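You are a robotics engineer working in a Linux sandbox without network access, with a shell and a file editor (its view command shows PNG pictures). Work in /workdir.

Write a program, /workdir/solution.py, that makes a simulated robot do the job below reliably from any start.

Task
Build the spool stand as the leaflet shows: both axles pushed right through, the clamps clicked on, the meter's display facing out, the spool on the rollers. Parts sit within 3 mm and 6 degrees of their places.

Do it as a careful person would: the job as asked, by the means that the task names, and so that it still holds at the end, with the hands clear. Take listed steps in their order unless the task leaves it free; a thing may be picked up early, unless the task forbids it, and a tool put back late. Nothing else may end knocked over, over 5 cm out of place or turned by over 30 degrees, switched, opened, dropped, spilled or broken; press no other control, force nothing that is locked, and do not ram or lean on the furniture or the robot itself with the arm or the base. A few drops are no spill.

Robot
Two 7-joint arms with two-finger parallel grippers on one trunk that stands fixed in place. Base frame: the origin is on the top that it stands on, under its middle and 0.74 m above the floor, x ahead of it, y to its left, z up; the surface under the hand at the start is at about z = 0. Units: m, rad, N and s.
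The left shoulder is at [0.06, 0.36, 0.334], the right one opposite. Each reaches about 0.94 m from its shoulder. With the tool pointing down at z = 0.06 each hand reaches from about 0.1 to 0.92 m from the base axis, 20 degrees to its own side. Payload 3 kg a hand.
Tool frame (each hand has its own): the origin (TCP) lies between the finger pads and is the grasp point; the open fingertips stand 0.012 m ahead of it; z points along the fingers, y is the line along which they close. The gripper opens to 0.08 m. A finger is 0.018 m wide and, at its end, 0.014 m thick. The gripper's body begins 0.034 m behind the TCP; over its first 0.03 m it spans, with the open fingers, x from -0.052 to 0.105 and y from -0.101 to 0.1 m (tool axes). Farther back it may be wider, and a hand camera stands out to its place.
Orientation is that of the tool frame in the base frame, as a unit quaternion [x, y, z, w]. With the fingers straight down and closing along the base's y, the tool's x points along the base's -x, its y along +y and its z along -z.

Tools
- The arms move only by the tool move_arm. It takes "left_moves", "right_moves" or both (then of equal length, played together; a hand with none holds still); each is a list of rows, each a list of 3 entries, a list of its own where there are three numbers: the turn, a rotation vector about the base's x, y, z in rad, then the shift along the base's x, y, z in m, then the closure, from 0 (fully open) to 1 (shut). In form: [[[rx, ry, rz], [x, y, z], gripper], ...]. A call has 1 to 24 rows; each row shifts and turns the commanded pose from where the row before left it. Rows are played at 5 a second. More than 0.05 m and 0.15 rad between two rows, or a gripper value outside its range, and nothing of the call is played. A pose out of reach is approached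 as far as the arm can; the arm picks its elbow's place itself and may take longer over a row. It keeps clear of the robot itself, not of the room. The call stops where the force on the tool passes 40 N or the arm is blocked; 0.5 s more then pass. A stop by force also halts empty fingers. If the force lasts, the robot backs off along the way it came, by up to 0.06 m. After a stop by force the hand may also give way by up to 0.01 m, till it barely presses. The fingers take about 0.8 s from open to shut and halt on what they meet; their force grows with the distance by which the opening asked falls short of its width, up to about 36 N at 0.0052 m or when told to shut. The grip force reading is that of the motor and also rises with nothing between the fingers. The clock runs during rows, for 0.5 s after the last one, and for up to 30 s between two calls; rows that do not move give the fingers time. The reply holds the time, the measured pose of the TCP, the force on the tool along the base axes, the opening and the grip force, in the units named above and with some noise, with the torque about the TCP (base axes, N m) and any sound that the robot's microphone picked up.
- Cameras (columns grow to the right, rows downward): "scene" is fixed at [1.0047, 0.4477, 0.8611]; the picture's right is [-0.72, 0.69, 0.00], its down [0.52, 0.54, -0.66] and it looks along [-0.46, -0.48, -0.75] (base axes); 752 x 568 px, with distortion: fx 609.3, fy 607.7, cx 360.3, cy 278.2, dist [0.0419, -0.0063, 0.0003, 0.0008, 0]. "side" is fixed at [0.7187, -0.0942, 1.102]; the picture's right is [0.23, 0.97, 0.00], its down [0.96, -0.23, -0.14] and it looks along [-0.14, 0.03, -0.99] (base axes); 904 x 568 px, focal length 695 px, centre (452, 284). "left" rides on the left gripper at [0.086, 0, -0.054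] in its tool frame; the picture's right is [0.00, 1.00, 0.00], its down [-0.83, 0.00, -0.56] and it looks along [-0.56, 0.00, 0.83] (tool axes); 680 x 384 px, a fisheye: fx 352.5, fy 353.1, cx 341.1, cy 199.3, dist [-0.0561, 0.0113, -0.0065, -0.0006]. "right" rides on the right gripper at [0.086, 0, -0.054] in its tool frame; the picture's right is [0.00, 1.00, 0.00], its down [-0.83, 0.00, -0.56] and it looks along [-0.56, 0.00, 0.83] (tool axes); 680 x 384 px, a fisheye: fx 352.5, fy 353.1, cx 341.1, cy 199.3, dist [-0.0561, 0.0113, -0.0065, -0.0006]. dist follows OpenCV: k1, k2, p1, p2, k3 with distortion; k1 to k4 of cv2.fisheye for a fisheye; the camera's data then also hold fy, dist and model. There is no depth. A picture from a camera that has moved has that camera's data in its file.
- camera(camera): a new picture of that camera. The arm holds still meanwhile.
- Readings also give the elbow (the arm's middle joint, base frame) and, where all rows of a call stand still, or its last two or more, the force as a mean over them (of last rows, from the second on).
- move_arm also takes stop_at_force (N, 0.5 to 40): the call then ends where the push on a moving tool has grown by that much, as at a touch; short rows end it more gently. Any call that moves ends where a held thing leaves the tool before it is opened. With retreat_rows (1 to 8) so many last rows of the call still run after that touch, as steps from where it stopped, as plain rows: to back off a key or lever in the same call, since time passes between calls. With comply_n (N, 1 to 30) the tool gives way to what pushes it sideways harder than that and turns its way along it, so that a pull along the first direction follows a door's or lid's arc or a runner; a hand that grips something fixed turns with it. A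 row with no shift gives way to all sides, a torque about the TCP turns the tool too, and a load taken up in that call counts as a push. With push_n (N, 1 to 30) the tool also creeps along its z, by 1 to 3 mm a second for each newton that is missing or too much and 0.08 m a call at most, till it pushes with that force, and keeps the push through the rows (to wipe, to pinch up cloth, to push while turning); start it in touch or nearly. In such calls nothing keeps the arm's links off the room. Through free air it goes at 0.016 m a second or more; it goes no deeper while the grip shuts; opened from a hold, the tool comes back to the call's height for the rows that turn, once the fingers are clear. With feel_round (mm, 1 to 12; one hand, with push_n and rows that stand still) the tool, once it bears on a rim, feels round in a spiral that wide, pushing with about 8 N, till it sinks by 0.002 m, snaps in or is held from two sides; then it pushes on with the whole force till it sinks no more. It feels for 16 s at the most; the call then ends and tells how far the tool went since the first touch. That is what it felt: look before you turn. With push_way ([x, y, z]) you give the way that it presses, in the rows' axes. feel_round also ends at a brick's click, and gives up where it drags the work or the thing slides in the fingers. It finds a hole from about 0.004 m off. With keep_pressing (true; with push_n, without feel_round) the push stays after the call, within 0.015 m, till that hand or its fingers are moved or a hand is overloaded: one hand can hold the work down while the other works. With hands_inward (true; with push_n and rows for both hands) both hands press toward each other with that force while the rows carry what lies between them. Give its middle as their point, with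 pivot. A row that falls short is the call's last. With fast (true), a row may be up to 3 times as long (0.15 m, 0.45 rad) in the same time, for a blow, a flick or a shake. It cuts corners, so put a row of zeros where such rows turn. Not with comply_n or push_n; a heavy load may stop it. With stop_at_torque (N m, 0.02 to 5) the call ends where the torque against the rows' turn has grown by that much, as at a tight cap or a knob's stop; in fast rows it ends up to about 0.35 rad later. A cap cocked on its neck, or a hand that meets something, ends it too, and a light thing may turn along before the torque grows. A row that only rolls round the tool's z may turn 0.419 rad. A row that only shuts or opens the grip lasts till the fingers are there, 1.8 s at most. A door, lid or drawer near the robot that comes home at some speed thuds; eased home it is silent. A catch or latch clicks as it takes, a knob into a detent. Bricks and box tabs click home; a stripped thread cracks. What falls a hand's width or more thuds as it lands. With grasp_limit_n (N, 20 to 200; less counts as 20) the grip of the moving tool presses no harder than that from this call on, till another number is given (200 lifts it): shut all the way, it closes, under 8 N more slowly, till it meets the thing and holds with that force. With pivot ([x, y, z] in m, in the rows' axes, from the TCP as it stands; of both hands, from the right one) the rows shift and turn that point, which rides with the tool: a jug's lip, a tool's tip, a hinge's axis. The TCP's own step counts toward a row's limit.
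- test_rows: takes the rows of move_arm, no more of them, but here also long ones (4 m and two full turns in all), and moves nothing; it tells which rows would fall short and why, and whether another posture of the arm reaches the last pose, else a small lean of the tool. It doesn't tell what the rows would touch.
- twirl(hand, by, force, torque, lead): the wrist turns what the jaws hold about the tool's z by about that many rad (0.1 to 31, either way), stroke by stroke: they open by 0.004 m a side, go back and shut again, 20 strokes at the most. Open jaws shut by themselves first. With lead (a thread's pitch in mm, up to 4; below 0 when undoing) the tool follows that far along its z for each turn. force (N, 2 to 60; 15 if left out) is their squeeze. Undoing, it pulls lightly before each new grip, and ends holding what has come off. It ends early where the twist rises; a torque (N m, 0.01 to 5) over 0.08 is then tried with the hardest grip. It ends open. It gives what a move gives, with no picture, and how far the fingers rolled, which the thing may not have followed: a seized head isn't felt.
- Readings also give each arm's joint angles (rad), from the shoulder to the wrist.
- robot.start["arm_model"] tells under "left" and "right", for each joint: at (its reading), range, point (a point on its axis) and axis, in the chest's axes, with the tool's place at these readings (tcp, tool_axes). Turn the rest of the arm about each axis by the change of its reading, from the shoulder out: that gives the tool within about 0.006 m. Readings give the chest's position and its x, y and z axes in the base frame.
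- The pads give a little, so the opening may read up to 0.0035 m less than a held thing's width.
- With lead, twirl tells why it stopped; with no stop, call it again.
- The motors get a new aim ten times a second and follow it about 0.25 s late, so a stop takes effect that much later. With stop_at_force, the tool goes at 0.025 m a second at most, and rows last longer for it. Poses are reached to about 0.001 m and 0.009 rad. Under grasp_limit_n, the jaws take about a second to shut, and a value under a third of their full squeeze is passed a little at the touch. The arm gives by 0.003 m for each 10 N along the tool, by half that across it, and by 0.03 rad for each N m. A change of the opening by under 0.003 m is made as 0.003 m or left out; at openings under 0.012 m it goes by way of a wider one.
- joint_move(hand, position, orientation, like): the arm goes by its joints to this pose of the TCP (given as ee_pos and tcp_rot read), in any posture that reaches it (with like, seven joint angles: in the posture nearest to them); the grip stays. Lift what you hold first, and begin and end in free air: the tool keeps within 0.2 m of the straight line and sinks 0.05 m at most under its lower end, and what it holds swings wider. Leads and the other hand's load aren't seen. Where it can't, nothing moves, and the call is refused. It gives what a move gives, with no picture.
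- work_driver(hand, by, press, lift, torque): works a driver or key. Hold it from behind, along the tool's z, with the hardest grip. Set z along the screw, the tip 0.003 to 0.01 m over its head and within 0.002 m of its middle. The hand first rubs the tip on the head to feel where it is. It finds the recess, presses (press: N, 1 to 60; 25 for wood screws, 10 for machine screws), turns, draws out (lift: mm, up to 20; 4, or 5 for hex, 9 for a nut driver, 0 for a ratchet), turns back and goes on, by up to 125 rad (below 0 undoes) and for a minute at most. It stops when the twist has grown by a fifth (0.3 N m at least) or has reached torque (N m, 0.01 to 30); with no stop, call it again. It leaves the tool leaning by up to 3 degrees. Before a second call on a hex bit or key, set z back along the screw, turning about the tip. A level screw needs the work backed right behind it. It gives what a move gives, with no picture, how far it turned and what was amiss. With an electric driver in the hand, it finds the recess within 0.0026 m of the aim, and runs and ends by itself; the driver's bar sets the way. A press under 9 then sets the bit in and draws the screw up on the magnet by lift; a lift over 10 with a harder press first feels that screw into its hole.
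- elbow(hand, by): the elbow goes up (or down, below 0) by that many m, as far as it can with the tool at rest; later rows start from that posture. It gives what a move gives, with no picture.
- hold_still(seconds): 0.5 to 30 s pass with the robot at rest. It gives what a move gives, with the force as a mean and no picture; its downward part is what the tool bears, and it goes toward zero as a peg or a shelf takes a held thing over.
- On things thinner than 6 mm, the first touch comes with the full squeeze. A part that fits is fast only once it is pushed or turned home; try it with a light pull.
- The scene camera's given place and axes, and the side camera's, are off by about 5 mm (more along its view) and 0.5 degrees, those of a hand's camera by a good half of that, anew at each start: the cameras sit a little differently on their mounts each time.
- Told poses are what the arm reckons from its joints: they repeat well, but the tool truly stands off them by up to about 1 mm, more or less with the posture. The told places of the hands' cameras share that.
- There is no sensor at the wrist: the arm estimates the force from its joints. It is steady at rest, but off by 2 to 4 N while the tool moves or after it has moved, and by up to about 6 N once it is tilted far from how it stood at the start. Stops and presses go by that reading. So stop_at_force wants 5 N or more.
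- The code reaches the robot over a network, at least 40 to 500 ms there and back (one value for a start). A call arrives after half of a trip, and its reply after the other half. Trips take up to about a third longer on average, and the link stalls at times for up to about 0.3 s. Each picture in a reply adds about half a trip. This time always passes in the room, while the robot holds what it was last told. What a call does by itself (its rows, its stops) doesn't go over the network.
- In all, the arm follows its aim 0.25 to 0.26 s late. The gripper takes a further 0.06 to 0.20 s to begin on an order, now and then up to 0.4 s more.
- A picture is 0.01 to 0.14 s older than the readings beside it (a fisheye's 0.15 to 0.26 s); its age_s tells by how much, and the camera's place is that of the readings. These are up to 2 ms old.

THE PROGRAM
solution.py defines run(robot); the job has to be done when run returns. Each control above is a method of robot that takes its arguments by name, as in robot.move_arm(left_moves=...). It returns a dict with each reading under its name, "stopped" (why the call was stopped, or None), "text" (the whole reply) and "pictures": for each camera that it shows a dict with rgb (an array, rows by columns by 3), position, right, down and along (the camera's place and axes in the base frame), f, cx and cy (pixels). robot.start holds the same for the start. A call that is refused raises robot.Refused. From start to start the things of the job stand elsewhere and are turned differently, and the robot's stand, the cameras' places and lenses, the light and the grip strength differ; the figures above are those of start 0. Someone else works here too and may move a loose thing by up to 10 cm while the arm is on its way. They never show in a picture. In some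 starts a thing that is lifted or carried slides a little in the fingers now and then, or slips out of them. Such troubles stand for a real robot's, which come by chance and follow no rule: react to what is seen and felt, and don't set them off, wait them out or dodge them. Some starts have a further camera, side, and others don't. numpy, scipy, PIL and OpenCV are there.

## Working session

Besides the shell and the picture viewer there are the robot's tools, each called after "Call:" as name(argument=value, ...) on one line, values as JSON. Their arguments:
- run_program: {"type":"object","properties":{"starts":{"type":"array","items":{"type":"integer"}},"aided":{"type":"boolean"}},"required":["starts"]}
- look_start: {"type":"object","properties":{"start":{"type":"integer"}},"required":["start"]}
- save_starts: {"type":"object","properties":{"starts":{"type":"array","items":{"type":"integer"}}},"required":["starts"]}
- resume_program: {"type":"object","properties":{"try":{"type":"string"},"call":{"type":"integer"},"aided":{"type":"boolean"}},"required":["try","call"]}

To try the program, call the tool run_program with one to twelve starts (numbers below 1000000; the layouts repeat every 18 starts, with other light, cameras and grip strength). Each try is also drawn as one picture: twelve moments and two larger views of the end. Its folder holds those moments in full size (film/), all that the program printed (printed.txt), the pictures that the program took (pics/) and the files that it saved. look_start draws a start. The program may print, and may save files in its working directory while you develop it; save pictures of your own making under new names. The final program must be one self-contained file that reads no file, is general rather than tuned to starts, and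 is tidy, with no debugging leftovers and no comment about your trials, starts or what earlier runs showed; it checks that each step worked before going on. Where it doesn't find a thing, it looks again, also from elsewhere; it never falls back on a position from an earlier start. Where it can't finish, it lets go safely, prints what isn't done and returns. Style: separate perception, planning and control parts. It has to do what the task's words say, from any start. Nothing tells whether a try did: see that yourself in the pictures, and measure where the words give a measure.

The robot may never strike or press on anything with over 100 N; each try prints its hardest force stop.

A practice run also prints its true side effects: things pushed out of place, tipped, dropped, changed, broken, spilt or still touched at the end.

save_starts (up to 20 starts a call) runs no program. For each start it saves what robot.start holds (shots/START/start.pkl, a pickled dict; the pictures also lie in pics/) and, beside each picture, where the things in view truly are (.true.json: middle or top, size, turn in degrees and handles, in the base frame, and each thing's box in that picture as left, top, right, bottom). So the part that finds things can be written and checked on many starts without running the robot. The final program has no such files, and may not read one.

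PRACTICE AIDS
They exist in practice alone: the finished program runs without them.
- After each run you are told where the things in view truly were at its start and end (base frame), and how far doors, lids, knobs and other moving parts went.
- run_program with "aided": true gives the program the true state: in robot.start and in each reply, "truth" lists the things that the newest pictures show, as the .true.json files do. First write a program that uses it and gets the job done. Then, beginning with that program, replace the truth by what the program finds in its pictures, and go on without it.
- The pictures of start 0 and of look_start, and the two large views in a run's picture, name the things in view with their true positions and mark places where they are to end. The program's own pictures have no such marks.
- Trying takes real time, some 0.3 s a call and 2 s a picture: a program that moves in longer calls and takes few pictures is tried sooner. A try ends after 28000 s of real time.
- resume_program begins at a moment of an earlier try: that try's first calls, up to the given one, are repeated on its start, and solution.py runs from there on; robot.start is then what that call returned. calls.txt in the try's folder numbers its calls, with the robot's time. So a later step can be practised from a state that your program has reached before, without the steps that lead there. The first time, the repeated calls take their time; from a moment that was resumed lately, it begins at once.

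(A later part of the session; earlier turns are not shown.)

```bash
cd /workdir; cat src/70_planning.py src/80_control.py
```

```text
# ---------------------------------------------------------------------------------------------
# Planning: routes, viewpoints and grasps
# ---------------------------------------------------------------------------------------------

def tilt(pose):
    """The angle between the fingers and straight down."""
    return float(np.arccos(np.clip(-pose[2, 2], -1, 1)))


def backed(pose, by):
    """The tool's pose drawn back along its fingers."""
    return moved(pose, -by * pose[:3, 2])


def clearance(bodies, obstacles, limit):
    """How far some bodies keep from the bench's top and from the obstacles, up to a limit."""
    for body in bodies:
        limit = body.gap(obstacles, min(limit, body.corners[:, 2].min()))
    return limit


def plan_route(arm, goal, posture, obstacles, floor):
    """Poses that take the tool to a goal on a straight line seen from above, as low over a floor as is safe."""
    count = 2 + int(max(distance(arm.aim, goal) / 0.025, np.abs(posture - arm.joints).max() / 0.12))
    shares = np.linspace(0, 1, count)[:, None]
    poses = arm.chain.forward(arm.joints + shares * (posture - arm.joints))[2]
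    poses[:, :3, 3] = arm.aim[:3, 3] + shares * (goal - arm.aim)[:3, 3]
    poses[0], poses[-1] = arm.aim, goal
    rises = np.zeros(count)
    for k, pose in enumerate(poses):
        while True:
            bodies = arm.bodies(moved(pose, rises[k] * Z))
            if min(body.corners[:, 2].min() for body in bodies) > floor and clearance(bodies, obstacles, 0.02) > 0.011:
                break
            rises[k] += 0.008
            if pose[2, 3] + rises[k] > 0.5:
                raise Trouble("there is no free way for the hand")
    heights = poses[:, 2, 3] + rises
    heights = np.max([np.r_[heights[0], heights[:-1]], heights, np.r_[heights[1:], heights[-1]]], axis=0)
    if rises.any():
        poses[:, 2, 3] = np.minimum(np.maximum.accumulate(heights), np.maximum.accumulate(heights[::-1])[::-1])
    return [*poses, goal]


def view_pose(target, far, rotation):
    """The tool's pose with which its camera looks at a point from so far away."""
    return make_pose(target - rotation @ (CAMERA + far * SIGHT), rotation)


def plan_view(arms, target, far, obstacles, unlike=(), sides=(), lowest=0.0):
    """An arm and a pose to look at a point, if possible from one of some sides and unlike some earlier pictures."""
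    rotations = [yaw @ turn(lean * DEG * Y) @ DOWN for yaw in turns(Z, 12) for lean in (-15, 5, 25, 45)]
    poses = np.array([view_pose(target, far, rotation) for rotation in rotations])
    sights = poses[:, :3, :3] @ SIGHT
    costs = sum((8 * np.maximum(sights @ unit(target - picture.eye) - 0.7, 0) for picture in unlike), 3 * (1 + sights[:, 2]))
    costs = costs + 6 * np.min([1 + sights @ side for side in (sides if len(sides) else [0 * Z])], axis=0)
    options = []
    for arm in arms:
        postures, strains = arm.chain.postures(poses, obstacles)
        efforts = costs + strains + 0.15 * np.abs(postures - arm.joints).sum(1) + 0.1 * (1 + poses[:, 0, 0])
        options += [(effort, arm, pose) for effort, pose in zip(efforts, poses) if np.isfinite(effort) and pose[2, 3] > lowest]
    for _, arm, pose in sorted(options, key=lambda option: option[0]):
        eye = carry(pose, CAMERA)
        hidden = any(body.hides(eye, (target + 0.03 * unit(eye - target))[None]) for body in obstacles)
        if not hidden and clearance(arm.bodies(pose), obstacles, 0.03) > 0.02:
            return arm, pose
    raise Trouble("there is no place to look from")


@dataclass(eq=False)
class Grasp:
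    """The tool's pose in a part's frame, with its grip and with how little it is liked."""
    pose: np.ndarray
    grip: Grip
    cost: float = 0.0

    def as_measured(self, part, tool):
        """The grasp that a tool really has on a part, which the pads keep centred and square."""
        change = invert(part.pose @ self.pose) @ tool
        rotation = turn(turn_between(np.eye(4), change) * Y)
        return Grasp(self.pose @ make_pose(change[:3, 3] * (1, 0, 1), rotation), self.grip)


@lru_cache(maxsize=None)
def grasps_of(kind):
    grasps = []
    for rank, grip in enumerate(kind.grips):
        for sign, spin, back in itertools.product(SIGNS, turns(Y, 24), grip.backs):
            pose = make_pose(np.array(grip.spot) * MM, turn(swing(Y, sign * grip.axis)) @ spin)
            grasps.append(Grasp(backed(pose, back * MM), grip, grip.cost + 0.3 * grip.backs.index(back)))
    return grasps


class Site:
    """A part's pose among obstacles, and the shifts by which it is brought there or taken away."""

    def __init__(self, body, alike, shifts, obstacles):
        self.body, self.alike, self.shifts, self.obstacles = body, alike, shifts, obstacles
        self.rooms = {}

    def room(self, tool, grip):
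        """The room (mm) that open jaws can leave on each side of the part; 0 if there is none."""
        key = (tool.round(4) + 0.0).tobytes(), grip.width
        if key not in self.rooms:
            self.rooms[key] = self._room(tool, grip)
        return self.rooms[key]

    def _room(self, tool, grip):
        hands = (Body(hand_shape(int(grip.width)), moved(tool, shift)) for shift in self.shifts)
        if not all(clearance([hand], self.obstacles, MM) > 0 for hand in hands):
            return 0
        for room, margin in ((grip.room, 2.5 * MM), (5, 1.5 * MM), (3, 0.2 * MM)):
            hands = (Body(hand_shape(opening_for(grip, room)), backed(tool, by)) for by in (0, 0.015, 0.04))
            if all(clearance([hand], [self.body, *self.obstacles], margin) >= margin for hand in hands):
                return room
        return 0

    def reaches(self, arms, grasps):
        """The ways in which the arms can reach grasps on the part, as upright as its like poses allow."""
        poses = np.array([self.body.pose @ make_pose(rotation=alike) for alike in self.alike])
        tools = poses @ np.array([grasp.pose for grasp in grasps])[:, None]
        downs = -tools[..., 2, 2]
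        which, like = np.nonzero((downs > np.cos(64 * DEG)) & (downs > downs.max(1, keepdims=True) - 0.04))
        tools, reaches = tools[which, like], []
        _, first, same = np.unique(tools.round(4).reshape(-1, 16) + 0.0, True, True, axis=0)
        for arm in arms if len(tools) else ():
            postures, strains = arm.chain.postures(tools[first], self.obstacles)
            costs = (strains + 0.05 * np.abs(postures - arm.joints).sum(1))[same.ravel()]
            reaches += [Reach(arm, grasps[k], tool, cost + 3 * tilt(tool) ** 2, self)
                        for k, tool, cost in zip(which, tools, costs) if np.isfinite(cost)]
        return reaches


def opening_for(grip, room):
    return int(min(grip.width + 2 * room, WIDEST))


@dataclass(eq=False)
class Reach:
    """An arm's tool at a grasp on a part."""
    arm: "Arm"
    grasp: Grasp
    tool: np.ndarray
    cost: float
    site: Site

    @property
    def opening(self):
        return opening_for(self.grasp.grip, self.site.room(self.tool, self.grasp.grip))

    @property
    def tightness(self):
        return {0: np.inf, 3: 1.0, 5: 0.3}.get(self.site and self.site.room(self.tool, self.grasp.grip), 0.0)


def pick_reaches(arms, part, scene):
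    """The ways to pick a part up; those like one that has missed it cost more."""
    reaches = Site(part, [np.eye(3)], [0.02 * Z], scene.obstacles(part)).reaches(arms, grasps_of(part.kind))
    for reach, missed in itertools.product(reaches, part.missed):
        reach.cost += 2 * np.exp(-distance(reach.tool, missed) / 0.012 - angle(reach.tool, missed) / 3)
    return reaches


def seat_site(part, step, scene):
    seat = scene.seat(step)
    out = -seat[:3, :3] @ step.way * MM
    return Site(Body(part.shape, moved(seat, out * step.drop)), part.kind.alike,
                [out * step.depth / 2, out * step.depth, step.rise * Z], scene.obstacles(part))


def cheapest(options, extra, most=3000):
    """Of (cost, option) pairs, the option that costs least with its extra cost, which is slow to find."""
    best, least = None, np.inf
    for cost, option in sorted(options, key=lambda pair: pair[0])[:most]:
        if cost < least and cost + (more := extra(option)) < least:
            best, least = option, cost + more
    return best


def plan_direct(picks, seats):
    """A reach to pick a part up with, with which the same hand can also seat it."""
    seats_by_grasp = {}
    for seat in seats:
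        seats_by_grasp.setdefault((seat.arm, seat.grasp), []).append(seat)
    options = [(pick.grasp.cost + pick.cost + seat.cost, (pick, seat))
               for pick in picks for seat in seats_by_grasp.get((pick.arm, pick.grasp), ())]
    pair = cheapest(options, lambda pair: np.inf if np.isinf(pair[0].tightness) else sum(r.tightness for r in pair))
    return pair and pair[0]


def plan_seat(arm, step, scene):
    """The reach with which a hand can seat the part that it holds."""
    reaches = seat_site(arm.load, step, scene).reaches([arm], [arm.grasp])
    return cheapest([(reach.cost, reach) for reach in reaches], lambda reach: reach.tightness)


def plan_rest(arm, ups, scene):
    """The reach with which a hand can put its load down on a free piece of the board, with one of some sides up."""
    part, obstacles = arm.load, scene.obstacles()
    spots = carry(scene.board, flat_grid(np.linspace(-0.08, 0.08, 5), np.linspace(-0.36, 0.36, 37), 0.015).reshape(-1, 3))
    free = np.min([body.shape.distance(carry(invert(body.pose), spots)) for body in scene.bodies(part)], axis=0)
    merits = np.minimum(free, part.shape.radius + 0.03) - 0.03 * np.linalg.norm(spots - part.middle, axis=1)
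    reaches = []
    for k in np.argsort(-merits)[:9:3]:
        for pose in resting_poses(part.kind, spots[k], BOARD_TOP + MM, ups):
            site = Site(Body(part.shape, pose), part.kind.alike, [0.02 * Z], obstacles)
            if site.body.gap(scene.bodies(part), 8 * MM) >= 8 * MM:
                reaches += [(reach.cost - 40 * merits[k], reach) for reach in site.reaches([arm], [arm.grasp])]
    return cheapest(reaches, lambda reach: reach.tightness)


def hands_fit(giving, taking):
    """Whether a second hand can take a part from the first; the fingers may come close, the rest may not."""
    for by, margin in ((0.0, 1.5 * MM), (0.012, 1.5 * MM), (0.04, 8 * MM)):
        for still, moving in ((giving, taking), (taking, giving)):
            holding = Body(hand_shape(int(still.grip.width)), still.pose)
            coming = Body(hand_shape(opening_for(moving.grip, 6)), backed(moving.pose, by))
            if holding.gap([coming], margin) < margin:
                return False
    return Body(HAND_BODY, giving.pose).gap([Body(HAND_BODY, taking.pose)], 10 * MM) >= 10 * MM


def plan_meeting(giver, giving, taker, taking, shape, scene):
    """The pose, low over a free piece of the board, in which a part can be handed over; None if there is none."""
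    left, right = (grasp.pose[:3, 2] for grasp in (giving, taking)[::1 if giver.side == "left" else -1])
    upright = turn(swing(unit(right - left), Y))
    obstacles = scene.obstacles()
    spots = carry(scene.board, [(0.02, y, z) for y in (-0.22, -0.14, 0, 0.14, 0.22) for z in (0.12, 0.16, 0.21)])
    risks = [15 * spot[2] + sum(3 if part is scene.base else 0.4 for part in scene.parts if not part.held
                                and part.gap_to_points(spot[None] * (1, 1, 0), 1) < 0.05) for spot in spots]
    rotations = [turn(yaw * DEG * Z) @ roll @ upright for yaw in (-30, 0, 30) for roll in turns(Y, 12)]
    poses = np.array([make_pose(spot - r @ shape.middle, r) for spot in spots for r in rotations])
    costs = np.repeat(risks, len(rotations))
    hands = [(giver, giving, giving.pose), (taker, taking, taking.pose), (taker, taking, backed(taking.pose, 0.12))]
    for arm, _, tool in hands:
        tools = poses @ tool
        worth = np.isfinite(costs) & (tools[:, 2, 2] < 0.15)
        costs[~worth] = np.inf
        if worth.any():
            costs[worth] += arm.chain.postures(tools[worth], obstacles)[1]

    def blocked(pose):
        bodies = [Body(hand_shape(WIDEST), pose @ tool) for _, _, tool in hands]
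        return np.inf if clearance([Body(shape, pose), *bodies], obstacles, 0.02) < 0.02 else 0

    return cheapest([pair for pair in zip(costs, poses) if np.isfinite(pair[0])], blocked, 150)


def plan_handover(picks, seats, shape, scene):
    """A reach to pick a part up with, one of the other arm to seat it with, and the pose in which it is passed."""
    def fitting(reaches, most):
        best = {}
        for reach in sorted(reaches, key=lambda reach: reach.grasp.cost + reach.cost):
            if len(best) < most and (reach.arm, reach.grasp) not in best and np.isfinite(reach.tightness):
                best[reach.arm, reach.grasp] = reach
        return [(reach.grasp.cost + reach.cost + reach.tightness, reach) for reach in best.values()]

    options = []
    for (first, pick), (second, seat) in itertools.product(fitting(picks, 60), fitting(seats, 120)):
        giving, taking = pick.grasp.pose, seat.grasp.pose
        facing = giving[:3, 2] @ taking[:3, 2]
        if pick.arm is not seat.arm and facing < 0.3:
            options.append((first + second + abs(facing + 0.5) - 20 * distance(giving, taking), pick, seat))
    fits = (pair for _, *pair in sorted(options, key=lambda option: option[0])[:600]
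            if hands_fit(pair[0].grasp, pair[1].grasp))
    for pick, seat in itertools.islice(fits, 12):
        meeting = plan_meeting(pick.arm, pick.grasp, seat.arm, seat.grasp, shape, scene)
        if meeting is not None:
            return pick, seat, meeting
    raise NoPlan("there is no way to take hold of it")


# ---------------------------------------------------------------------------------------------
# Control
# ---------------------------------------------------------------------------------------------

def tool_at_start(robot, side):
    return make_pose(robot.start[f"{side}_ee_pos"], Rotation.from_quat(robot.start[f"{side}_tcp_rot"]).as_matrix())


class Slip(Trouble):
    """A part has left the hand."""

    def __init__(self, part):
        super().__init__(f"the {part.kind.name} slipped out of the hand")
        self.part = part


class Arm:
    """One arm with its gripper and camera, and the part that it holds."""

    def __init__(self, robot, side):
        start = robot.start
        self.robot, self.side, self.reply = robot, side, start
        chest = make_pose(start["chest position"], Rotation.from_matrix(start["chest axes"]).as_matrix().T)
        self.chain = Chain(start["arm_model"][side], chest)
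        self.aim, self.opening, self.mount = self.pose, WIDEST, np.eye(4)
        self.load, self.grasp, self.misses = None, None, 0

    def read(self, name):
        return np.array(self.reply[f"{self.side}_{name}"])

    @property
    def pose(self):
        return make_pose(self.read("ee_pos"), Rotation.from_quat(self.read("tcp_rot")).as_matrix())

    @property
    def joints(self):
        return self.read("joint angles")

    @property
    def width(self):
        return float(self.read("grip_width")) / MM

    @property
    def holds(self):
        """Whether the jaws stand as far apart as the grasp is wide."""
        return 0.6 * self.grasp.grip.width < self.width < self.grasp.grip.width + 3

    def bodies(self, pose):
        """The hand and its load with the tool at a pose."""
        hand = Body(hand_shape(round(max(self.width, self.opening))), pose)
        return [hand, Body(self.load.shape, pose @ invert(self.grasp.pose))] if self.load else [hand]

    def command(self, name, **arguments):
        try:
            self.reply = getattr(self.robot, name)(**arguments)
        except self.robot.Refused as refusal:
            raise Trouble(f"the robot refused: {refusal}") from refusal

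    def raise_elbow(self):
        self.command("elbow", hand=self.side, by=0.3)

    def photograph(self):
        return self.robot.camera(camera=self.side)["pictures"][self.side]

    def look(self):
        return Picture(self.photograph(), self.mount, [Body(fingers_shape(round(self.width)), self.pose)])

    def play(self, poses, step=0.045, wait=0, touch=None):
        """Moves the tool through poses. With `touch` (N) it stops at a touch, and tells whether it got through."""
        rows, closure = [], 1 - self.opening / WIDEST
        for start, end in zip([self.aim, *poses], poses):
            rotation, shift = turn_between(start, end), (end - start)[:3, 3]
            count = int(np.ceil(max(np.linalg.norm(shift) / step, np.linalg.norm(rotation) / 0.14) - 1e-6))
            rows += [[(rotation / count).tolist(), (shift / count).tolist(), closure] for _ in range(count)]
        rows += [[[0, 0, 0], [0, 0, 0], closure]] * wait
        stopped, options = None, {"stop_at_force": touch} if touch else {}
        while rows and not stopped:
            self.command("move_arm", **{f"{self.side}_moves": rows[:24]}, **options)
            rows, stopped = rows[24:], self.reply["stopped"]
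        self.aim = poses[-1] if len(poses) else self.aim
        fell_short = distance(self.aim, self.pose) > 0.02
        if stopped or fell_short:
            self.aim = self.pose
        if self.load:
            self.load.pose = self.pose @ invert(self.grasp.pose)
            if not self.holds or "left the tool" in (stopped or ""):
                part, self.load = self.load, None
                raise Slip(part)
        if stopped and not (touch and "as much as was asked" in stopped):
            raise Trouble(f"the {self.side} arm was stopped: {stopped}")
        if fell_short and not stopped:
            raise Trouble(f"the {self.side} arm fell short")
        return not stopped

    def shift(self, vector, **options):
        return self.play([moved(self.aim, vector)], **options)

    def settle(self, goal, way, within):
        """Corrects the aim until the tool and its load read as being in line with a pose."""
        marks = carry(invert(self.pose), self.load.corners) if self.load else np.zeros((1, 3))
        for _ in range(5):
            shift, rotation = (goal - self.pose)[:3, 3], turn_between(self.pose, goal)
            if np.linalg.norm(np.cross(carry(goal, marks) - carry(self.pose, marks), way), axis=1).max() < within:
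                return
            rotation *= np.abs(rotation) > 0.35 * DEG
            self.play([moved(self.aim, 0.8 * (shift - way * (shift @ way)), 0.6 * rotation)], wait=1)

    def set_jaws(self, opening):
        self.opening = opening
        self.play([], wait=2)

    def take(self, part, grasp):
        """Closes in on a part from a little way back, and grips it."""
        goal, opening = part.pose @ grasp.pose, self.opening
        self.play([backed(goal, 0.03)], step=0.01, wait=1)
        self.settle(goal, goal[:3, 2], 0.7 * MM)
        self.shift(goal[:3, 2] * (goal[:3, 2] @ (goal - self.pose)[:3, 3]), step=0.004, wait=1, touch=8)
        self.grasp = grasp.as_measured(part, self.pose)
        if distance(self.pose, goal) < 3.5 * MM:
            self.set_jaws(0)
            if self.holds:
                self.load, self.misses, part.held, part.missed = part, 0, True, ()
                return
        part.missed += (goal,)
        self.let_go(opening)
        raise Trouble(f"the {self.side} hand missed the {part.kind.name}")

    def let_go(self, opening):
        """Opens the jaws and draws back along the fingers."""
        if self.load:
            self.load.held, self.load = False, None
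        self.set_jaws(opening)
        self.shift(-0.045 * self.aim[:3, 2], step=0.012, wait=2)
```

```bash
cd /workdir; cat src/40_search.py src/60_kinematics.py
```

```text
# ---------------------------------------------------------------------------------------------
# Perception: finding things by their colours
# ---------------------------------------------------------------------------------------------

# Classes of pixels: the mean and the spread of their tints, counted from the board's own tint.
PIXEL_CLASSES = {
    "board": ((0, 0, -0.15), (0.05, 0.05, 0.4)), "wood": ((-0.08, -0.05, 0.5), (0.07, 0.07, 0.3)),
    "brown": ((0.13, -0.14, -0.7), (0.06, 0.07, 0.4)), "shade": ((0.05, -0.03, -1.6), (0.15, 0.13, 0.4)),
    "grey": ((-0.19, 0.19, 0.3), (0.06, 0.06, 0.4)), "dark": ((-0.16, 0.17, -0.9), (0.06, 0.06, 0.45)),
    "blue": ((-0.6, 0.73, -0.5), (0.17, 0.15, 0.7)), "purple": ((0.35, 0.95, -0.6), (0.2, 0.2, 0.7)),
    "red": ((0.6, 0.16, -0.6), (0.28, 0.1, 0.7)), "orange": ((0.33, -0.3, -0.3), (0.14, 0.2, 0.5)),
    "green": ((-1.2, -0.6, -0.1), (0.35, 0.2, 0.6)), "yellow": ((-0.03, -0.85, 0.2), (0.08, 0.25, 0.6)),
    "display": ((-0.26, 0, 0), (0.05, 0.06, 0.35)),
}
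# How much a class of pixels speaks for a part's colour; any class that isn't named speaks against it.
LIKENESS = {
    "grey": {"grey": 1, "dark": 0.5},
    "steel": {"grey": 1, "dark": 1, "shade": 0.3, "red": 0.3, "brown": 0, "orange": 0, "board": -0.3},
    "dark": {"dark": 1, "shade": 1, "grey": 0.8, "brown": 0.2, "red": -0.3, "board": -0.5},
    "red": {"red": 1.5, "shade": 0.3, "brown": 0.3, "orange": 0.3, "dark": 0, "grey": -0.3, "board": -0.3},
    "orange": {"orange": 1, "brown": 0.5, "red": 0.3, "shade": 0, "board": -0.3, "wood": -0.5},
    "blue": {"blue": 1}, "purple": {"purple": 1}, "green": {"green": 1}, "yellow": {"yellow": 1},
    "display": {"display": 1.5, "wood": 0.3, "grey": 0, "board": 0.3, "dark": 0, "brown": 0, "shade": 0},
    "board": {"board": 1, "brown": 1, "shade": 1}, "anything": dict.fromkeys(PIXEL_CLASSES, 1),
}
VOTES = {colour: np.float32([likeness.get(name, -1) for name in PIXEL_CLASSES])
         for colour, likeness in LIKENESS.items()}


def tints(picture):
    """For each pixel the logarithms of red over green, of blue over green, and of green."""
    red, green, blue = np.moveaxis(np.log(cv2.GaussianBlur(picture.rgb, None, 0.6) + 4), -1, 0)
    return np.stack([red - green, blue - green, green], -1)


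def is_brown(tint):
    return (tint[..., 0] > 0.08) & (tint[..., 0] - tint[..., 1] > 0.25)


def flat_grid(xs, ys, z):
    return np.stack(np.broadcast_arrays(*np.meshgrid(xs, ys), z), -1)


def covers(shape, pose, points):
    """Whether points lie over or under a level slab."""
    points = carry(invert(pose), points)
    return ((points > shape.low) & (points < shape.high))[..., :2].all(-1)


def find_board(pictures):
    """The board's pose, as the outline with the darker brown inside and the brighter wood outside."""
    centre, span = np.array([0.45, 0, 0]), np.arange(-200, 201) * 4 * MM
    grid = flat_grid(span, span, 0.0)
    contrast = 0
    for picture in pictures:
        tint = sample(tints(picture), picture.project(centre + grid + BOARD.middle), 0)
        brown, light = np.float32(is_brown(tint)), tint[..., 2]
        around = cv2.GaussianBlur(brown * light, None, 4) / (cv2.GaussianBlur(brown, None, 4) + 1e-3)
        contrast = contrast + brown * np.clip(light - around, -0.12, 0.12)
    matches = []
    for yaw in np.arange(-90, 90, 2) * DEG:
        outside = (np.abs(grid[80:-80, 80:-80] @ turn(yaw * Z)) - BOARD.high)[..., :2].max(-1)
        outline = np.float32(np.sign(outside) * (np.abs(outside) < 12 * MM))
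        _, score, _, (column, row) = cv2.minMaxLoc(cv2.matchTemplate(contrast, outline, cv2.TM_CCORR))
        matches.append((score, make_pose(centre + grid[row + 120, column + 120], turn(yaw * Z))))
    return fit_edges(Body(BOARD, highest(matches)), pictures, [], (6, 6, 0.1, 0.01, 0.01, 1))[0]


def mottled(tint, classes):
    """The patches in which warm tints change from bead to bead, as they do on the cartridge."""
    warm = np.float32([name in ("board", "wood", "brown", "orange") for name in PIXEL_CLASSES])[classes]
    share, mean, square = (cv2.GaussianBlur(warm * (tint[..., 0] - tint[..., 1]) ** k, None, 2.5) for k in range(3))
    patches = np.uint8(warm * (square * share - mean ** 2) > (0.075 * share) ** 2)
    patches = cv2.morphologyEx(patches, cv2.MORPH_CLOSE, np.ones((3, 3)))
    return cv2.morphologyEx(patches, cv2.MORPH_OPEN, np.ones((7, 7))) > 0


def classify(picture, board):
    """The class of each pixel; the board that the picture shows tells its exposure and colour cast."""
    tint = tints(picture)
    points = carry(board, flat_grid(np.linspace(-0.15, 0.15, 30), np.linspace(-0.43, 0.43, 86), BOARD_TOP))
    pixels = picture.project(points.reshape(-1, 3))
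    seen = sample(tint, pixels[None], 0)[0]
    seen = seen[is_brown(seen)]
    tint -= np.median(seen, axis=0) if len(seen) > 30 else np.float32([0.2, -0.24, 4.7])
    costs = [(((tint - np.float32(mean)) / np.float32(spread)) ** 2).sum(-1) + np.float32(2 * np.log(spread).sum())
             for mean, spread in PIXEL_CLASSES.values()]
    classes = np.argmin(costs, axis=0).astype(np.uint8)
    classes[mottled(tint, classes)] = list(PIXEL_CLASSES).index("orange")
    return classes


class Evidence:
    """What a picture says for and against each colour; if `novel`, only beyond what known bodies account for."""

    def __init__(self, picture, known, novel):
        self.picture, self.known = picture, known
        self.explained = np.zeros(picture.classes.shape, bool)
        outlines = {}
        for body in (*picture.screens, *known) if novel else ():
            for colour, wire in zip(body.shape.colours, body.shape.wires):
                pixels = picture.project(carry(body.pose, wire))
                pixels = pixels[pixels[:, 0] > -999].round().astype(np.int32)
                if len(pixels) > 2:
                    mask = outlines.setdefault(colour, np.zeros(picture.classes.shape, np.uint8))
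                    cv2.fillConvexPoly(mask, cv2.convexHull(pixels), 1)
        for colour, mask in outlines.items():
            self.explained |= (cv2.dilate(mask, np.ones((5, 5))) > 0) & (VOTES[colour][picture.classes] >= 0)
        self.maps = {}

    def votes(self, colour, pixels):
        if colour not in self.maps:
            votes = VOTES[colour][self.picture.classes]
            self.maps[colour] = np.where(self.explained, np.minimum(votes, 0), votes)
        return sample(self.maps[colour], pixels, 0)

    def support(self, body, shifts=np.zeros((1, 3)), rays=20):
        """For each of a body's colours: its votes at some shifts, summed over its area, and that area."""
        picture = self.picture
        towards = body.middle - picture.eye
        axes = turn(swing(Z, unit(towards)))
        flat = (body.corners - picture.eye) @ axes
        flat = flat[:, :2] / np.maximum(flat[:, 2:], 10 * MM)
        low, high = flat.min(0), flat.max(0)
        pitch = np.sqrt(np.prod(high - low)) / rays
        ways = flat_grid(*(np.arange(a + pitch / 2, b, pitch) for a, b in zip(low, high)), 1.0).reshape(-1, 3) @ axes.T
        entries = body.entries(picture.eye, picture.eye + ways)
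        hit = np.isfinite(entries.min(0))
        points = picture.eye + ways[hit] * entries.min(0)[hit, None]
        shown = picture.shows(points, self.known)
        colours = np.array(body.shape.colours)[entries.argmin(0)[hit][shown]]
        pixels = picture.project(points[shown] + shifts[:, None])
        rows = [np.r_[self.votes(colour, pixels[:, colours == colour]).sum(1), (colours == colour).sum()]
                if colour in colours else np.zeros(len(shifts) + 1) for colour in dict.fromkeys(body.shape.colours)]
        return np.array(rows) * pitch ** 2 * np.linalg.norm(towards)


def agreement(body, views):
    """How well the pictures agree with a body's colours, the worst of them counting most; from -1 to about 1."""
    votes, areas = sum(view.support(body) for view in views).T
    overall = votes.sum() / (areas.sum() + 1e-9)
    return (overall + min([overall, *(votes / (areas + 1e-9))[areas > 0.12 * areas.sum()]])) / 2


def standing_out(body, views):
    """How well the pictures agree with a body's colours, less what speaks for these all round it as well."""
    shifts = 1.2 * body.shape.radius * np.array([rotation[0] for rotation in turns(Z, 8)])
    support = sum(view.support(body, shifts, 10).sum(0) for view in views)
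    return agreement(body, views) - max(0.0, np.median(support[:-1]) / (support[-1] + 1e-9))


def likely_places(kind, views, board, most):
    """Places on the bench where the pictures show a patch like a kind's mark, the likeliest first."""
    mark, pitch = kind.mark, 3 * MM
    grid = flat_grid(*(np.arange(low - 0.12, high + 0.12, pitch) for low, high in zip(BENCH.low[:2], BENCH.high)),
                     BOARD_TOP + mark.middle[2] - kind.shape.low[2])
    grid = carry(board, grid)
    total, weight = 0, 0.3
    for view in views:
        pixels = view.picture.project(grid)
        sharpness = view.picture.inside(pixels, 5) * 0.3 / np.linalg.norm(grid - view.picture.eye, axis=-1)
        votes = np.max([view.votes(colour, pixels) for colour in mark.by_colour], axis=0)
        total, weight = total + sharpness * np.maximum(2 * votes - 1, 0), weight + sharpness
    too_big = np.ones((2 * int(mark.radius / pitch) + 3,) * 2)
    likeness = cv2.GaussianBlur(total / weight, None, 0.25 * mark.radius / pitch)
    likeness = cv2.morphologyEx(likeness, cv2.MORPH_TOPHAT, too_big) * covers(BENCH, board, grid)
    places = []
    while len(places) < most and likeness.max() > 0.06:
        places.append(grid[np.unravel_index(likeness.argmax(), likeness.shape)])
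        likeness[np.linalg.norm(grid - places[-1], axis=-1) < 0.6 * mark.radius + 8 * MM] = 0
    return places


def resting_poses(kind, place, ground, ups):
    """The ways in which a part can lie on level ground with its mark over a place and one of some sides up."""
    slenderness = 2 * kind.shape.radius / (kind.shape.high - kind.shape.low).min()
    rotations = np.zeros((1, 3, 3))
    for up, yaw in itertools.product(ups, turns(Z, 12 + 2 * int(1.5 * slenderness))):
        rotation = yaw @ turn(swing(unit(up), Z))
        if np.abs(rotation @ kind.alike - rotations[:, None]).max((2, 3)).min() > 0.1:
            rotations = np.vstack([rotations, [rotation]])
            body = Body(kind.shape, make_pose(place - rotation @ kind.mark.middle, rotation))
            yield moved(body.pose, (ground - body.corners[:, 2].min()) * Z)


def best_shift(shape, pose, views, shifts):
    support = sum(view.support(Body(shape, pose), shifts)[:, :-1].sum(0) for view in views)
    return support.max(), moved(pose, shifts[support.argmax()])


def match_at(kind, place, ground, views):
    """The poses near a place that fit the colours in the pictures best."""
    steps = np.linspace(-1, 1, 9)
    reach = 8 * MM + 0.25 * kind.mark.radius
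    shifts = flat_grid(steps, steps, 0.0).reshape(-1, 3) * reach
    matches = [best_shift(kind.shape, pose, views, shifts) for pose in resting_poses(kind, place, ground, kind.rests)]
    for _, pose in sorted(matches, key=lambda match: -match[0])[:3]:
        for step in (7 * DEG, 3 * DEG):
            middle = carry(pose, kind.shape.middle)
            pose = highest(best_shift(kind.shape, moved(pose, rotation=k * step * Z, about=middle), views, shifts / 4)
                           for k in (-1, 0, 1))
        yield pose


# ---------------------------------------------------------------------------------------------
# Planning: the arm's postures
# ---------------------------------------------------------------------------------------------

class Chain:
    """An arm's kinematics, for many postures at once."""
    ELBOW_SWINGS = (0.0, -0.45, 0.45, -0.9, 0.9)

    def __init__(self, model, chest):
        self.rest = np.array(model["at"])
        self.low, self.high = np.array(model["range"]).T
        self.points, self.axes = carry(chest, model["point"]), np.array(model["axis"]) @ chest[:3, :3].T
        self.tool = chest @ make_pose(model["tcp"], Rotation.from_matrix(model["tool_axes"]).as_matrix().T)

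    def forward(self, postures):
        """The joints' points and axes, and the tool's poses."""
        poses, points, axes = np.tile(np.eye(4), (len(postures), 1, 1)), [], []
        for point, axis, change in zip(self.points, self.axes, (postures - self.rest).T):
            points.append(poses[:, :3, :3] @ point + poses[:, :3, 3])
            axes.append(poses[:, :3, :3] @ axis)
            link = np.tile(np.eye(4), (len(postures), 1, 1))
            link[:, :3, :3] = turn(np.outer(change, unit(axis)))
            link[:, :3, 3] = point - link[:, :3, :3] @ point
            poses = poses @ link
        return np.stack(points, 1), np.stack(axes, 1), poses @ self.tool

    def solve(self, goals, third):
        """Postures that reach poses with the third joint held, and whether they do."""
        postures = np.tile([0, 0.3, 0, 2.0, 0, 1.0, 0], (len(goals), 1))
        postures[:, 2] = third
        wanted, have = (poses[:, :3, 3] - self.points[0] for poses in (goals, self.forward(postures)[2]))
        postures[:, 0] = np.arctan2(np.cross(have, wanted) @ self.axes[0], (have * wanted)[:, :2].sum(1))
        free = [0, 1, 3, 4, 5]
        for _ in range(16):
            points, axes, poses = self.forward(postures)
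            tip, along = poses[:, None, :3, 3], poses[:, None, :3, 2]
            miss = np.hstack([goals[:, :3, 3] - tip[:, 0], 0.3 * (goals[:, :3, 2] - along[:, 0])])
            slopes = np.dstack([np.cross(axes, tip - points), 0.3 * np.cross(axes, along)])[:, free]
            step = np.linalg.solve(slopes @ slopes.transpose(0, 2, 1) + 1e-3 * np.eye(5), slopes @ miss[..., None])
            postures[:, free] += step[..., 0] / np.maximum(1, 2 * np.abs(step).max(1))
            postures = np.clip(postures, self.low, self.high)
        have, wanted = poses[:, :3, 0], goals[:, :3, 0]
        roll = np.arctan2((np.cross(have, wanted) * axes[:, 6]).sum(1), (have * wanted).sum(1))
        middle = (self.low[6] + self.high[6]) / 2
        postures[:, 6] = middle + (roll - middle + np.pi) % (2 * np.pi) - np.pi
        return postures, np.linalg.norm(miss, axis=1) < 2 * MM

    def postures(self, goals, obstacles):
        """The easiest posture for each pose, and its strain; that is infinite where there is none."""
        count = len(self.ELBOW_SWINGS)
        postures, reached = self.solve(np.repeat(goals, count, 0), np.tile(self.ELBOW_SWINGS, len(goals)))
        room = np.minimum(postures - self.low, self.high - postures)
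        strain = (2 * np.exp(-room / 0.15).sum(1) + 4 * np.exp(-room[:, 6] / 0.3) + postures[:, 2] ** 2
                  + 0.15 * postures[:, 4] ** 2 + 3 * np.exp(-(postures[:, 3] - 0.5) / 0.2))
        points, _, tools = self.forward(postures)
        strain += 12 * np.maximum(-tools[:, 1, 3] * np.sign(self.points[0, 1]) - 0.15, 0)
        links = np.stack([points[:, 3] + share * (points[:, 4] - points[:, 3]) for share in (0, 0.35, 0.7, 1)]
                         + [points[:, 6]], 1).reshape(-1, 3)
        tall = [body for body in obstacles if body.corners[:, 2].max() > 0.04]
        gaps = np.min([links[:, 2], *(body.shape.distance(carry(invert(body.pose), links)) for body in tall)], 0)
        gaps = gaps.reshape(len(postures), -1).min(1)
        strain += 3 * np.exp(-(gaps - 0.08) / 0.025)
        strain = np.where(reached & (room.min(1) > 0.08) & (gaps > 0.08), strain, np.inf).reshape(-1, count)
        return postures.reshape(-1, count, 7)[np.arange(len(goals)), strain.argmin(1)], strain.min(1)
```

```bash
cd /workdir; export OMP_NUM_THREADS=1; cat dev/load.py dev/hooks.py dev/sub.py; for r in 022_start0 022_start3; do echo == $r; python dev/notes.py $r axle trouble | cut -c1-200 | head -50; done
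```

```text
"""exec all src files into a namespace: from load import *"""
import glob, pickle, sys, time, json
sys.path.insert(0,'/workdir/dev')
for _f in sorted(glob.glob('/workdir/src/*.py')): exec(compile(open(_f).read(),_f,'exec'),globals())
from PIL import Image, ImageDraw
np.set_printoptions(precision=2,suppress=True,linewidth=200)
def start(n): return pickle.load(open(f'/workdir/shots/{n}/start.pkl','rb'))
STARTS=[*range(20),21,24,34,1000,5003,77777]
def sheet(ims,cols,path='/tmp/s.png',labels=None):
    h=max(i.shape[0] for i in ims); w=max(i.shape[1] for i in ims); rows=(len(ims)+cols-1)//cols
    o=Image.new('RGB',(w*cols,h*rows)); d=ImageDraw.Draw(o)
    for k,i in enumerate(ims):
        o.paste(Image.fromarray(np.ascontiguousarray(i.astype(np.uint8))),((k%cols)*w,(k//cols)*h))
        d.text(((k%cols)*w+3,(k//cols)*h+3),str(labels[k]) if labels else str(k),fill=(255,0,255))
    o.save(path)
def overlay(pic,bodies,others=(),centre=None,w=680,h=384,z=1.0,gam=0.75):
    u0=pic.size/2 if centre is None else (pic.project(np.array(centre)) if len(centre)==3 else np.array(centre))
    M=np.array([[z,0,w/2-u0[0]*z],[0,z,h/2-u0[1]*z]])
    im=cv2.warpAffine(pic.rgb,M,(w,h),flags=cv2.INTER_CUBIC); im=(255*(np.clip(im,0,255)/255)**gam).astype(np.uint8)
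    for b in bodies:
        px,_,_=visible_edges(pic,b,[o for o in (*others,*bodies) if o is not b],np.eye(4),5000)
        for q in (px-u0)*z+[w/2,h/2]:
            if z>1.5: cv2.circle(im,(int(round(q[0])),int(round(q[1]))),1,(255,0,0),-1)
            elif 0<=q[0]<w-1 and 0<=q[1]<h-1: im[int(round(q[1])),int(round(q[0]))]=(255,0,0)
    return im
def tool_pose(r,side): return make_pose(r[side+'_ee_pos'],Rotation.from_quat(r[side+'_tcp_rot']).as_matrix())
def six(p): return np.r_[p[:3,3]*1000,Rotation.from_matrix(p[:3,:3]).as_rotvec(degrees=True)]
KIND={'cheek':CHEEK,'bearing':BEARING,'roller':ROLLER,'axle':AXLE,'cartridge':CARTRIDGE,'meter':METER,'guide':GUIDE,'spool':SPOOL,'clamp':CLAMP,'base':BASE}
def truth_things(n):
    T={}
    for f in glob.glob(f'/workdir/shots/{n}/pics/*.true.json'):
        for t in json.load(open(f))['things']: T[(t['name'],tuple(t['centre']))]=t
    return list(T.values())
def unpack(r):
    r=dict(r); r['pictures']={k:dict(v,rgb=cv2.imdecode(v['rgb'],-1)) for k,v in r['pictures'].items()}; return r
def runlog(name):
    d=(glob.glob(f'/workdir/runs/{name}')+glob.glob(f'/workdir/runs/{name}_*'))[0]; return pickle.load(open(d+'/log.pkl','rb'))
class Replay:
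    """plays a recorded run back, call by call"""
    class Refused(Exception): pass
    def __init__(s,name): s.log,s.notes=runlog(name); s.start=unpack(s.log[0][2]); s.i=0
    def __getattr__(s,n):
        def f(**k):
            s.i+=1
            if s.i>=len(s.log): raise EOFError('end of log')
            if s.log[s.i][0]!=n: raise EOFError(f'call {s.i}: {n} vs {s.log[s.i][0]}')
            return unpack(s.log[s.i][2])
        return f
def log_truth(log,upto=None):
    T={}
    for c in log[:upto]:
        t=c[2].get('truth') or []
        if isinstance(t,dict): t=[x for v in t.values() for x in (v['things'] if isinstance(v,dict) else v)]
        for x in t: T[(x['name'],tuple(np.round(x.get('centre',x.get('top')),3)))]=x
    return list(T.values())
NAMES={'side cheek':'cheek','red bearing':'bearing','flanged roller':'roller','knobbed axle':'axle','desiccant cartridge':'cartridge','humidity meter':'meter','filament guide':'guide','sample spool':'spool','bearing clamp':'clamp'}
def kind_of(t):
    for k in ('cheek','bearing','roller','axle','cartridge','meter','guide','spool','clamp'):
        if NAMES.get(t['name'])==k: return k
    return 'base' if 'base' in t['name'] else None
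def compare(scene,T,verbose=False):
    out=[]; used=set()
    for t in T:
        k=kind_of(t)
        if not k: continue
        c=np.array(t.get('centre',t.get('top')))
        ps=[p for p in scene.parts if p.kind.name==k]
        if not ps: out.append(f'MISSING {k}'); continue
        p=min(ps,key=lambda p:np.linalg.norm(p.middle-c)); e=(p.middle-c)*1000
        if np.linalg.norm(e)>12: out.append(f'MISSING {k}@{c}'); continue
        used.add(p)
        if verbose or np.linalg.norm(e)>3: out.append(f'{k} {np.round(e,1)}')
    for p in scene.parts:
        if p not in used and p.kind is not BASE: out.append(f'EXTRA {p.kind.name}@{np.round(p.middle,3)}')
    return out
def survey_pics(name):
    R=Replay(name); job=Job(R)
    shots={a:[(R.start['pictures'][a.side],a.pose)] for a in job.arms}; last={}
    for m,k,r in R.log[1:]:
        if m=='move_arm': last=r
        elif k.get('camera') in('left','right'):
            a=job.arms[k['camera']=='right']; shots[a].append((unpack(r)['pictures'][a.side],tool_pose(last,a.side)))
            if sum(map(len,shots.values()))==10: break
    pics=[]
    for a in job.arms:
        a.mount=find_mount(shots[a]); pics+=[Picture(d,a.mount,[Body(fingers_shape(80),t)]) for d,t in shots[a][1:]]
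    return R,job,pics,shots
PALETTE=np.uint8([(150,110,80),(240,220,170),(90,50,20),(0,0,0),(210,210,210),(80,80,80),(40,80,220),(150,50,200),(230,20,20),(255,140,0),(30,200,60),(255,240,0),(150,255,200)])
def job_at(run,i,robot=None):
    """the Job as it stood at the last state note at or before call i"""
    R=Replay(run); n=[n for n in R.notes if n[1]=='state' and n[0]<=i][-1]; st=n[5]; job=Job(R); R.i=n[0]; s=job.scene
    s.board=st['board']; s.leaflet=[Body(LEAFLET,p) for p in st['leaflet']]; job.busy=job.arms[st['busy']]
    s.parts=[Part(KIND[k].shape,p,KIND[k],None if sp is None else STEPS[sp],h,d) for k,p,sp,h,d in st['parts']]
    for a,(r,aim,op,m,ld,g) in zip(job.arms,st['arms']):
        a.reply,a.aim,a.opening,a.mount=r,aim,op,m
        if ld is not None: a.load=s.parts[ld]; a.grasp=Grasp(g[0],a.load.kind.grips[g[1]])
    return job,STEPS[n[4]]


# ---- development hooks (not part of the final program)
import pickle as _pk, traceback as _tb, time as _tm
_LOG = []; _NOTES = []
def _pack(r):
    r = dict(r)
    r["pictures"] = {k: dict(v, rgb=cv2.imencode(".png", np.asarray(v["rgb"]), [cv2.IMWRITE_PNG_COMPRESSION, 1])[1]) for k, v in (r.get("pictures") or {}).items()}
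    return r
class _Rec:
    def __init__(s, robot):
        s._r = robot; s.start = robot.start; s.Refused = robot.Refused; _LOG.append(("start", {}, _pack(robot.start)))
    def __getattr__(s, n):
        def f(**k):
            r = getattr(s._r, n)(**k); _LOG.append((n, k, _pack(r))); return r
        return f
def NOTE(what, part, pose, a, b):
    _NOTES.append((len(_LOG) - 1, what, part and part.kind.name, None if pose is None else pose.copy(), a, b))
_run = run
def run(robot):
    t = _tm.process_time()
    try: _run(_Rec(robot))
    except Exception: print(_tb.format_exc()[-900:])
    finally:
        _pk.dump((_LOG, _NOTES), open("log.pkl", "wb"))
        print("calls", len(_LOG) - 1, "pics", sum(c[0] == "camera" for c in _LOG), "cpu %.0f" % (_tm.process_time() - t))
_work_on = Job.advance
def _state(job):
    s = job.scene
    return dict(board=s.board, leaflet=[b.pose for b in s.leaflet], busy=job.arms.index(job.busy),
                parts=[(p.kind.name, p.pose.copy(), p.step and STEPS.index(p.step), p.held, p.display_seen) for p in s.parts],
                arms=[({k: v for k, v in a.reply.items() if k.startswith(a.side)}, a.aim, a.opening, a.mount, a.load and s.parts.index(a.load),
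                       a.load and (a.grasp.pose, next(i for i, g in enumerate(a.load.kind.grips) if g is a.grasp.grip))) for a in job.arms])
def _w(job, step):
    try: _work_on(job, step)
    finally: _NOTES.append((len(_LOG) - 1, "state", None, None, STEPS.index(step), _state(job)))
Job.advance = _w
import glob
def sub(f,a,b,n=1):
    f=glob.glob(f'/workdir/src/{f}*')[0]; s=open(f).read(); assert s.count(a)>=1,(f,a); assert n==0 or s.count(a)==n,(f,a,s.count(a)); open(f,'w').write(s.replace(a,b))
def between(f,a,b,new):
    """replaces from the start of a up to (not including) b; b=None: to the end"""
    f=glob.glob(f'/workdir/src/{f}*')[0]; s=open(f).read(); i=s.index(a); j=len(s) if b is None else s.index(b,i+1); open(f,'w').write(s[:i]+new+s[j:])
== 022_start0
52 trouble   0 the cheek slipped out of the hand 
154 trouble   0 the bearing slipped out of the hand 
256 confirm axle  0.68 (0.55 True) err [ 6.1 -2.7 -0. ]
256 misfit axle  0 (227.30 85.00 0.17) 
256 misfit axle  0 (227.30 31.64 0.17) 
259 confirm axle  0.73 (1.11 True) err [ 0.9 -1.4 -0. ]
267 load axle  0.69 1.43 err [ 0.8 -0.3  0.8]
267 load axle  0.81 1.50 err [ 0.8 -3.9 -1.9]
267 load axle  0.94 1.50 err [ 0.9 -3.6  0.3]
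267 load axle  0.97 1.50 err [ 0.9 -3.6  0.2]
267 held axle  2 [461.4 -11.4  93.1  -0.    0.1   0.2] err [ 0.9 -3.6  0.3]
273 push axle  -0.27 (None [-1.4 -0.9  0.3] [-0.2  0.2 -0.3  0.1 -0.1 -0.1]) 
274 load axle  0.85 1.50 err [ 0.8 -3.4 -1.2]
274 load axle  0.86 1.50 err [ 0.9 -3.7 -1.5]
274 load axle  0.86 1.50 err [ 0.8 -3.6 -1.2]
274 load axle  0.83 1.50 err [ 0.9 -3.6 -1.3]
274 held axle  0 [460.3 -11.   53.7  -0.1   0.1   0.1] err [ 0.8 -3.4 -1.2]
274 misfit axle  0 (0.78 0.14 0.14) 
277 seated axle  0.90 1.42 err [ 1.8 -2.1 -0.6]
277 misfit axle  0 (2.70 2.25 2.17) 
277 trouble   0 the axle does not sit in its place 
279 confirm axle  0.94 (1.36 False) err [ 3.3 -0.8 -2.1]
279 misfit axle  0 (4.03 4.39 3.87) 
279 misfit axle  0 (4.03 78.47 3.87) 
284 confirm axle  0.85 (1.48 False) err [ 1.2 -1.4  0.4]
291 load axle  0.20 0.89 err [ 0.7 -0.8  0.5]
291 load axle  0.25 0.71 err [ 0.6 -9.8  4.7]
291 load axle  0.23 0.85 err [ 0.6 -4.7 -0.5]
291 load axle  0.23 0.86 err [  1.    3.5 -15.8]
291 held axle  0 [461.9 -11.6  89.2   0.   -0.   -0.2] err [ 0.7 -0.8  0.5]
295 push axle  70.92 (stopped in row 20 (right hand): the force on the tool change [0.7 2.6 0.3] [-70.9  -1.2  -1.1   0.2  -0.1  -0.1]) 
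296 trouble   0 the axle did not go in 
298 load axle  0.19 0.66 err [-0.8 -1.4  2. ]
298 load axle  0.19 0.62 err [-0.8 -5.8  4. ]
298 load axle  0.22 0.62 err [-0.8 -4.5  2.7]
298 load axle  0.21 0.62 err [-0.8 -4.9  3. ]
298 held axle  0 [459.6 -12.   92.6  -0.2   0.1  -0.2] err [-0.8 -1.4  2. ]
301 push axle  70.93 (stopped in row 21 (right hand): the force on the tool change [ 0.7  2.7 -1. ] [-70.9   1.   -0.4  -0.1   0.1  -0.1]) 
302 trouble   0 the axle did not go in 
304 load axle  0.20 0.68 err [-0.5 -1.3  1.9]
304 load axle  0.19 0.63 err [-0.5 -5.6  3.8]
304 load axle  0.18 0.66 err [-0.3 -1.9  0.3]
304 load axle  0.20 0.67 err [-0.5 -2.3  3.4]
304 held axle  0 [459.8 -11.8  92.6   0.   -0.2  -0.2] err [-0.5 -1.3  1.9]
307 push axle  91.12 (stopped in row 7 (right hand): the force on the tool changed [ 0.   1.8 -0.1] [-91.1  -0.1  -0.6   0.1  -0.   -0.1]) 
308 trouble   0 the axle did not go in 
316 confirm axle  0.56 (0.98 False) err [ 1.4 -0.2  2.1]
316 misfit axle  0 (116.33 47.34 22.76) 
316 misfit axle  0 (116.33 121.71 22.76) 
318 confirm axle  0.45 (1.00 False) err [ 1.6 -0.4  2.2]
== 022_start3
90 trouble   0 the bearing slipped out of the hand 
225 confirm axle  0.64 (0.85 True) err [ 1.7 -1.1 -0.1]
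225 misfit axle  0 (227.84 82.75 1.17) 
225 misfit axle  0 (227.84 31.57 1.17) 
228 confirm axle  0.84 (1.14 True) err [ 0.6  0.3 -0.1]
236 load axle  0.91 1.48 err [ 0.4 -3.2  1.6]
236 load axle  0.93 1.49 err [ 0.3 -3.7  0.8]
236 load axle  0.95 1.48 err [ 0.3 -3.7 -0. ]
236 load axle  0.96 1.48 err [ 0.3 -3.8 -0.1]
236 held axle  0 [455.8 -10.8  89.9   0.1  -0.1  -0.2] err [ 0.4 -3.2  1.6]
241 push axle  88.56 (stopped in row 9 (left hand): the force on the tool changed  [-1.2  2.4  1.2] [85.6 -0.  22.8  0.2  0.3  0.1]) 
242 trouble   0 the axle did not go in 
244 load axle  0.95 1.49 err [-0.3 -3.8  1.1]
244 load axle  0.98 1.49 err [-0.4 -3.9  0.7]
244 load axle  0.98 1.49 err [-0.4 -3.9  0. ]
244 load axle  0.98 1.49 err [-0.4 -3.9 -0. ]
244 held axle  0 [459.5 -10.5  92.7   0.   -0.1   0.3] err [-0.3 -3.8  1.1]
248 push axle  -1.24 (None [-1.3  2.1  0.6] [-1.2  1.2 -0.4  0.2 -0.1  0.1]) 
249 load axle  0.95 1.50 err [-0.2 -3.8 -0.2]
249 load axle  0.95 1.50 err [-0.2 -3.8 -0.1]
249 load axle  0.95 1.50 err [-0.2 -3.8  0.1]
249 load axle  0.95 1.50 err [-0.2 -3.8  0.1]
249 held axle  0 [460.8 -11.4  53.   -0.1   0.2   0.1] err [-0.2 -3.8 -0.2]
249 misfit axle  0 (0.32 0.70 0.29) 
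252 seated axle  0.83 1.48 err [ 0.8 -1.6 -0.4]
252 misfit axle  0 (2.60 2.17 1.66) 
252 trouble   0 the axle does not sit in its place 
254 confirm axle  0.92 (1.37 False) err [ 0.6 -0.7  1. ]
254 misfit axle  0 (3.57 0.95 2.57) 
254 misfit axle  0 (3.57 79.37 2.57) 
259 confirm axle  0.89 (1.48 False) err [ 0.2 -0.2 -1. ]
267 load axle  0.25 0.88 err [-0.8 -0.7 -0.6]
267 load axle  0.26 0.85 err [-0.9 -3.9  1.5]
267 load axle  0.26 0.95 err [-0.8 -0.2 -1.8]
267 load axle  0.24 0.90 err [ -0.6   5.2 -10.9]
267 held axle  0 [461.4  -9.6  89.3   0.   -0.2   0.3] err [-0.8 -0.7 -0.6]
274 push axle  71.31 (stopped in row 21 (right hand): the force on the tool change [1.8 2.1 0.4] [-71.3   1.5  -0.8  -0.2   0.   -0.3]) 
275 trouble   0 the axle did not go in 
277 load axle  0.20 0.69 err [-0.9 -0.3 -0.1]
277 load axle  0.20 0.68 err [-0.9 -0.7  0.1]
277 load axle  0.20 0.66 err [-0.8  0.9 -1.4]
277 load axle  0.22 0.68 err [-0.8  3.  -3.5]
277 held axle  0 [460.6 -11.6  92.8   0.1  -0.2  -0.2] err [-0.9 -0.3 -0.1]
280 push axle  71.22 (stopped in row 20 (right hand): the force on the tool change [ 1.9  1.8 -0.2] [-71.2  -0.1  -0.3   0.2  -0.3   0.2]) 
281 trouble   0 the axle did not go in 
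283 load axle  0.19 0.71 err [-1.  -0.4 -0.2]
283 load axle  0.19 0.70 err [-1.  -0.5 -0.2]
283 load axle  0.19 0.67 err [-0.8 -0.1 -0.8]
283 load axle  0.23 0.70 err [-0.8  3.4 -4.2]
283 held axle  0 [458.4 -11.9  92.9  -0.3   0.2  -0.2] err [-1.  -0.4 -0.2]
```

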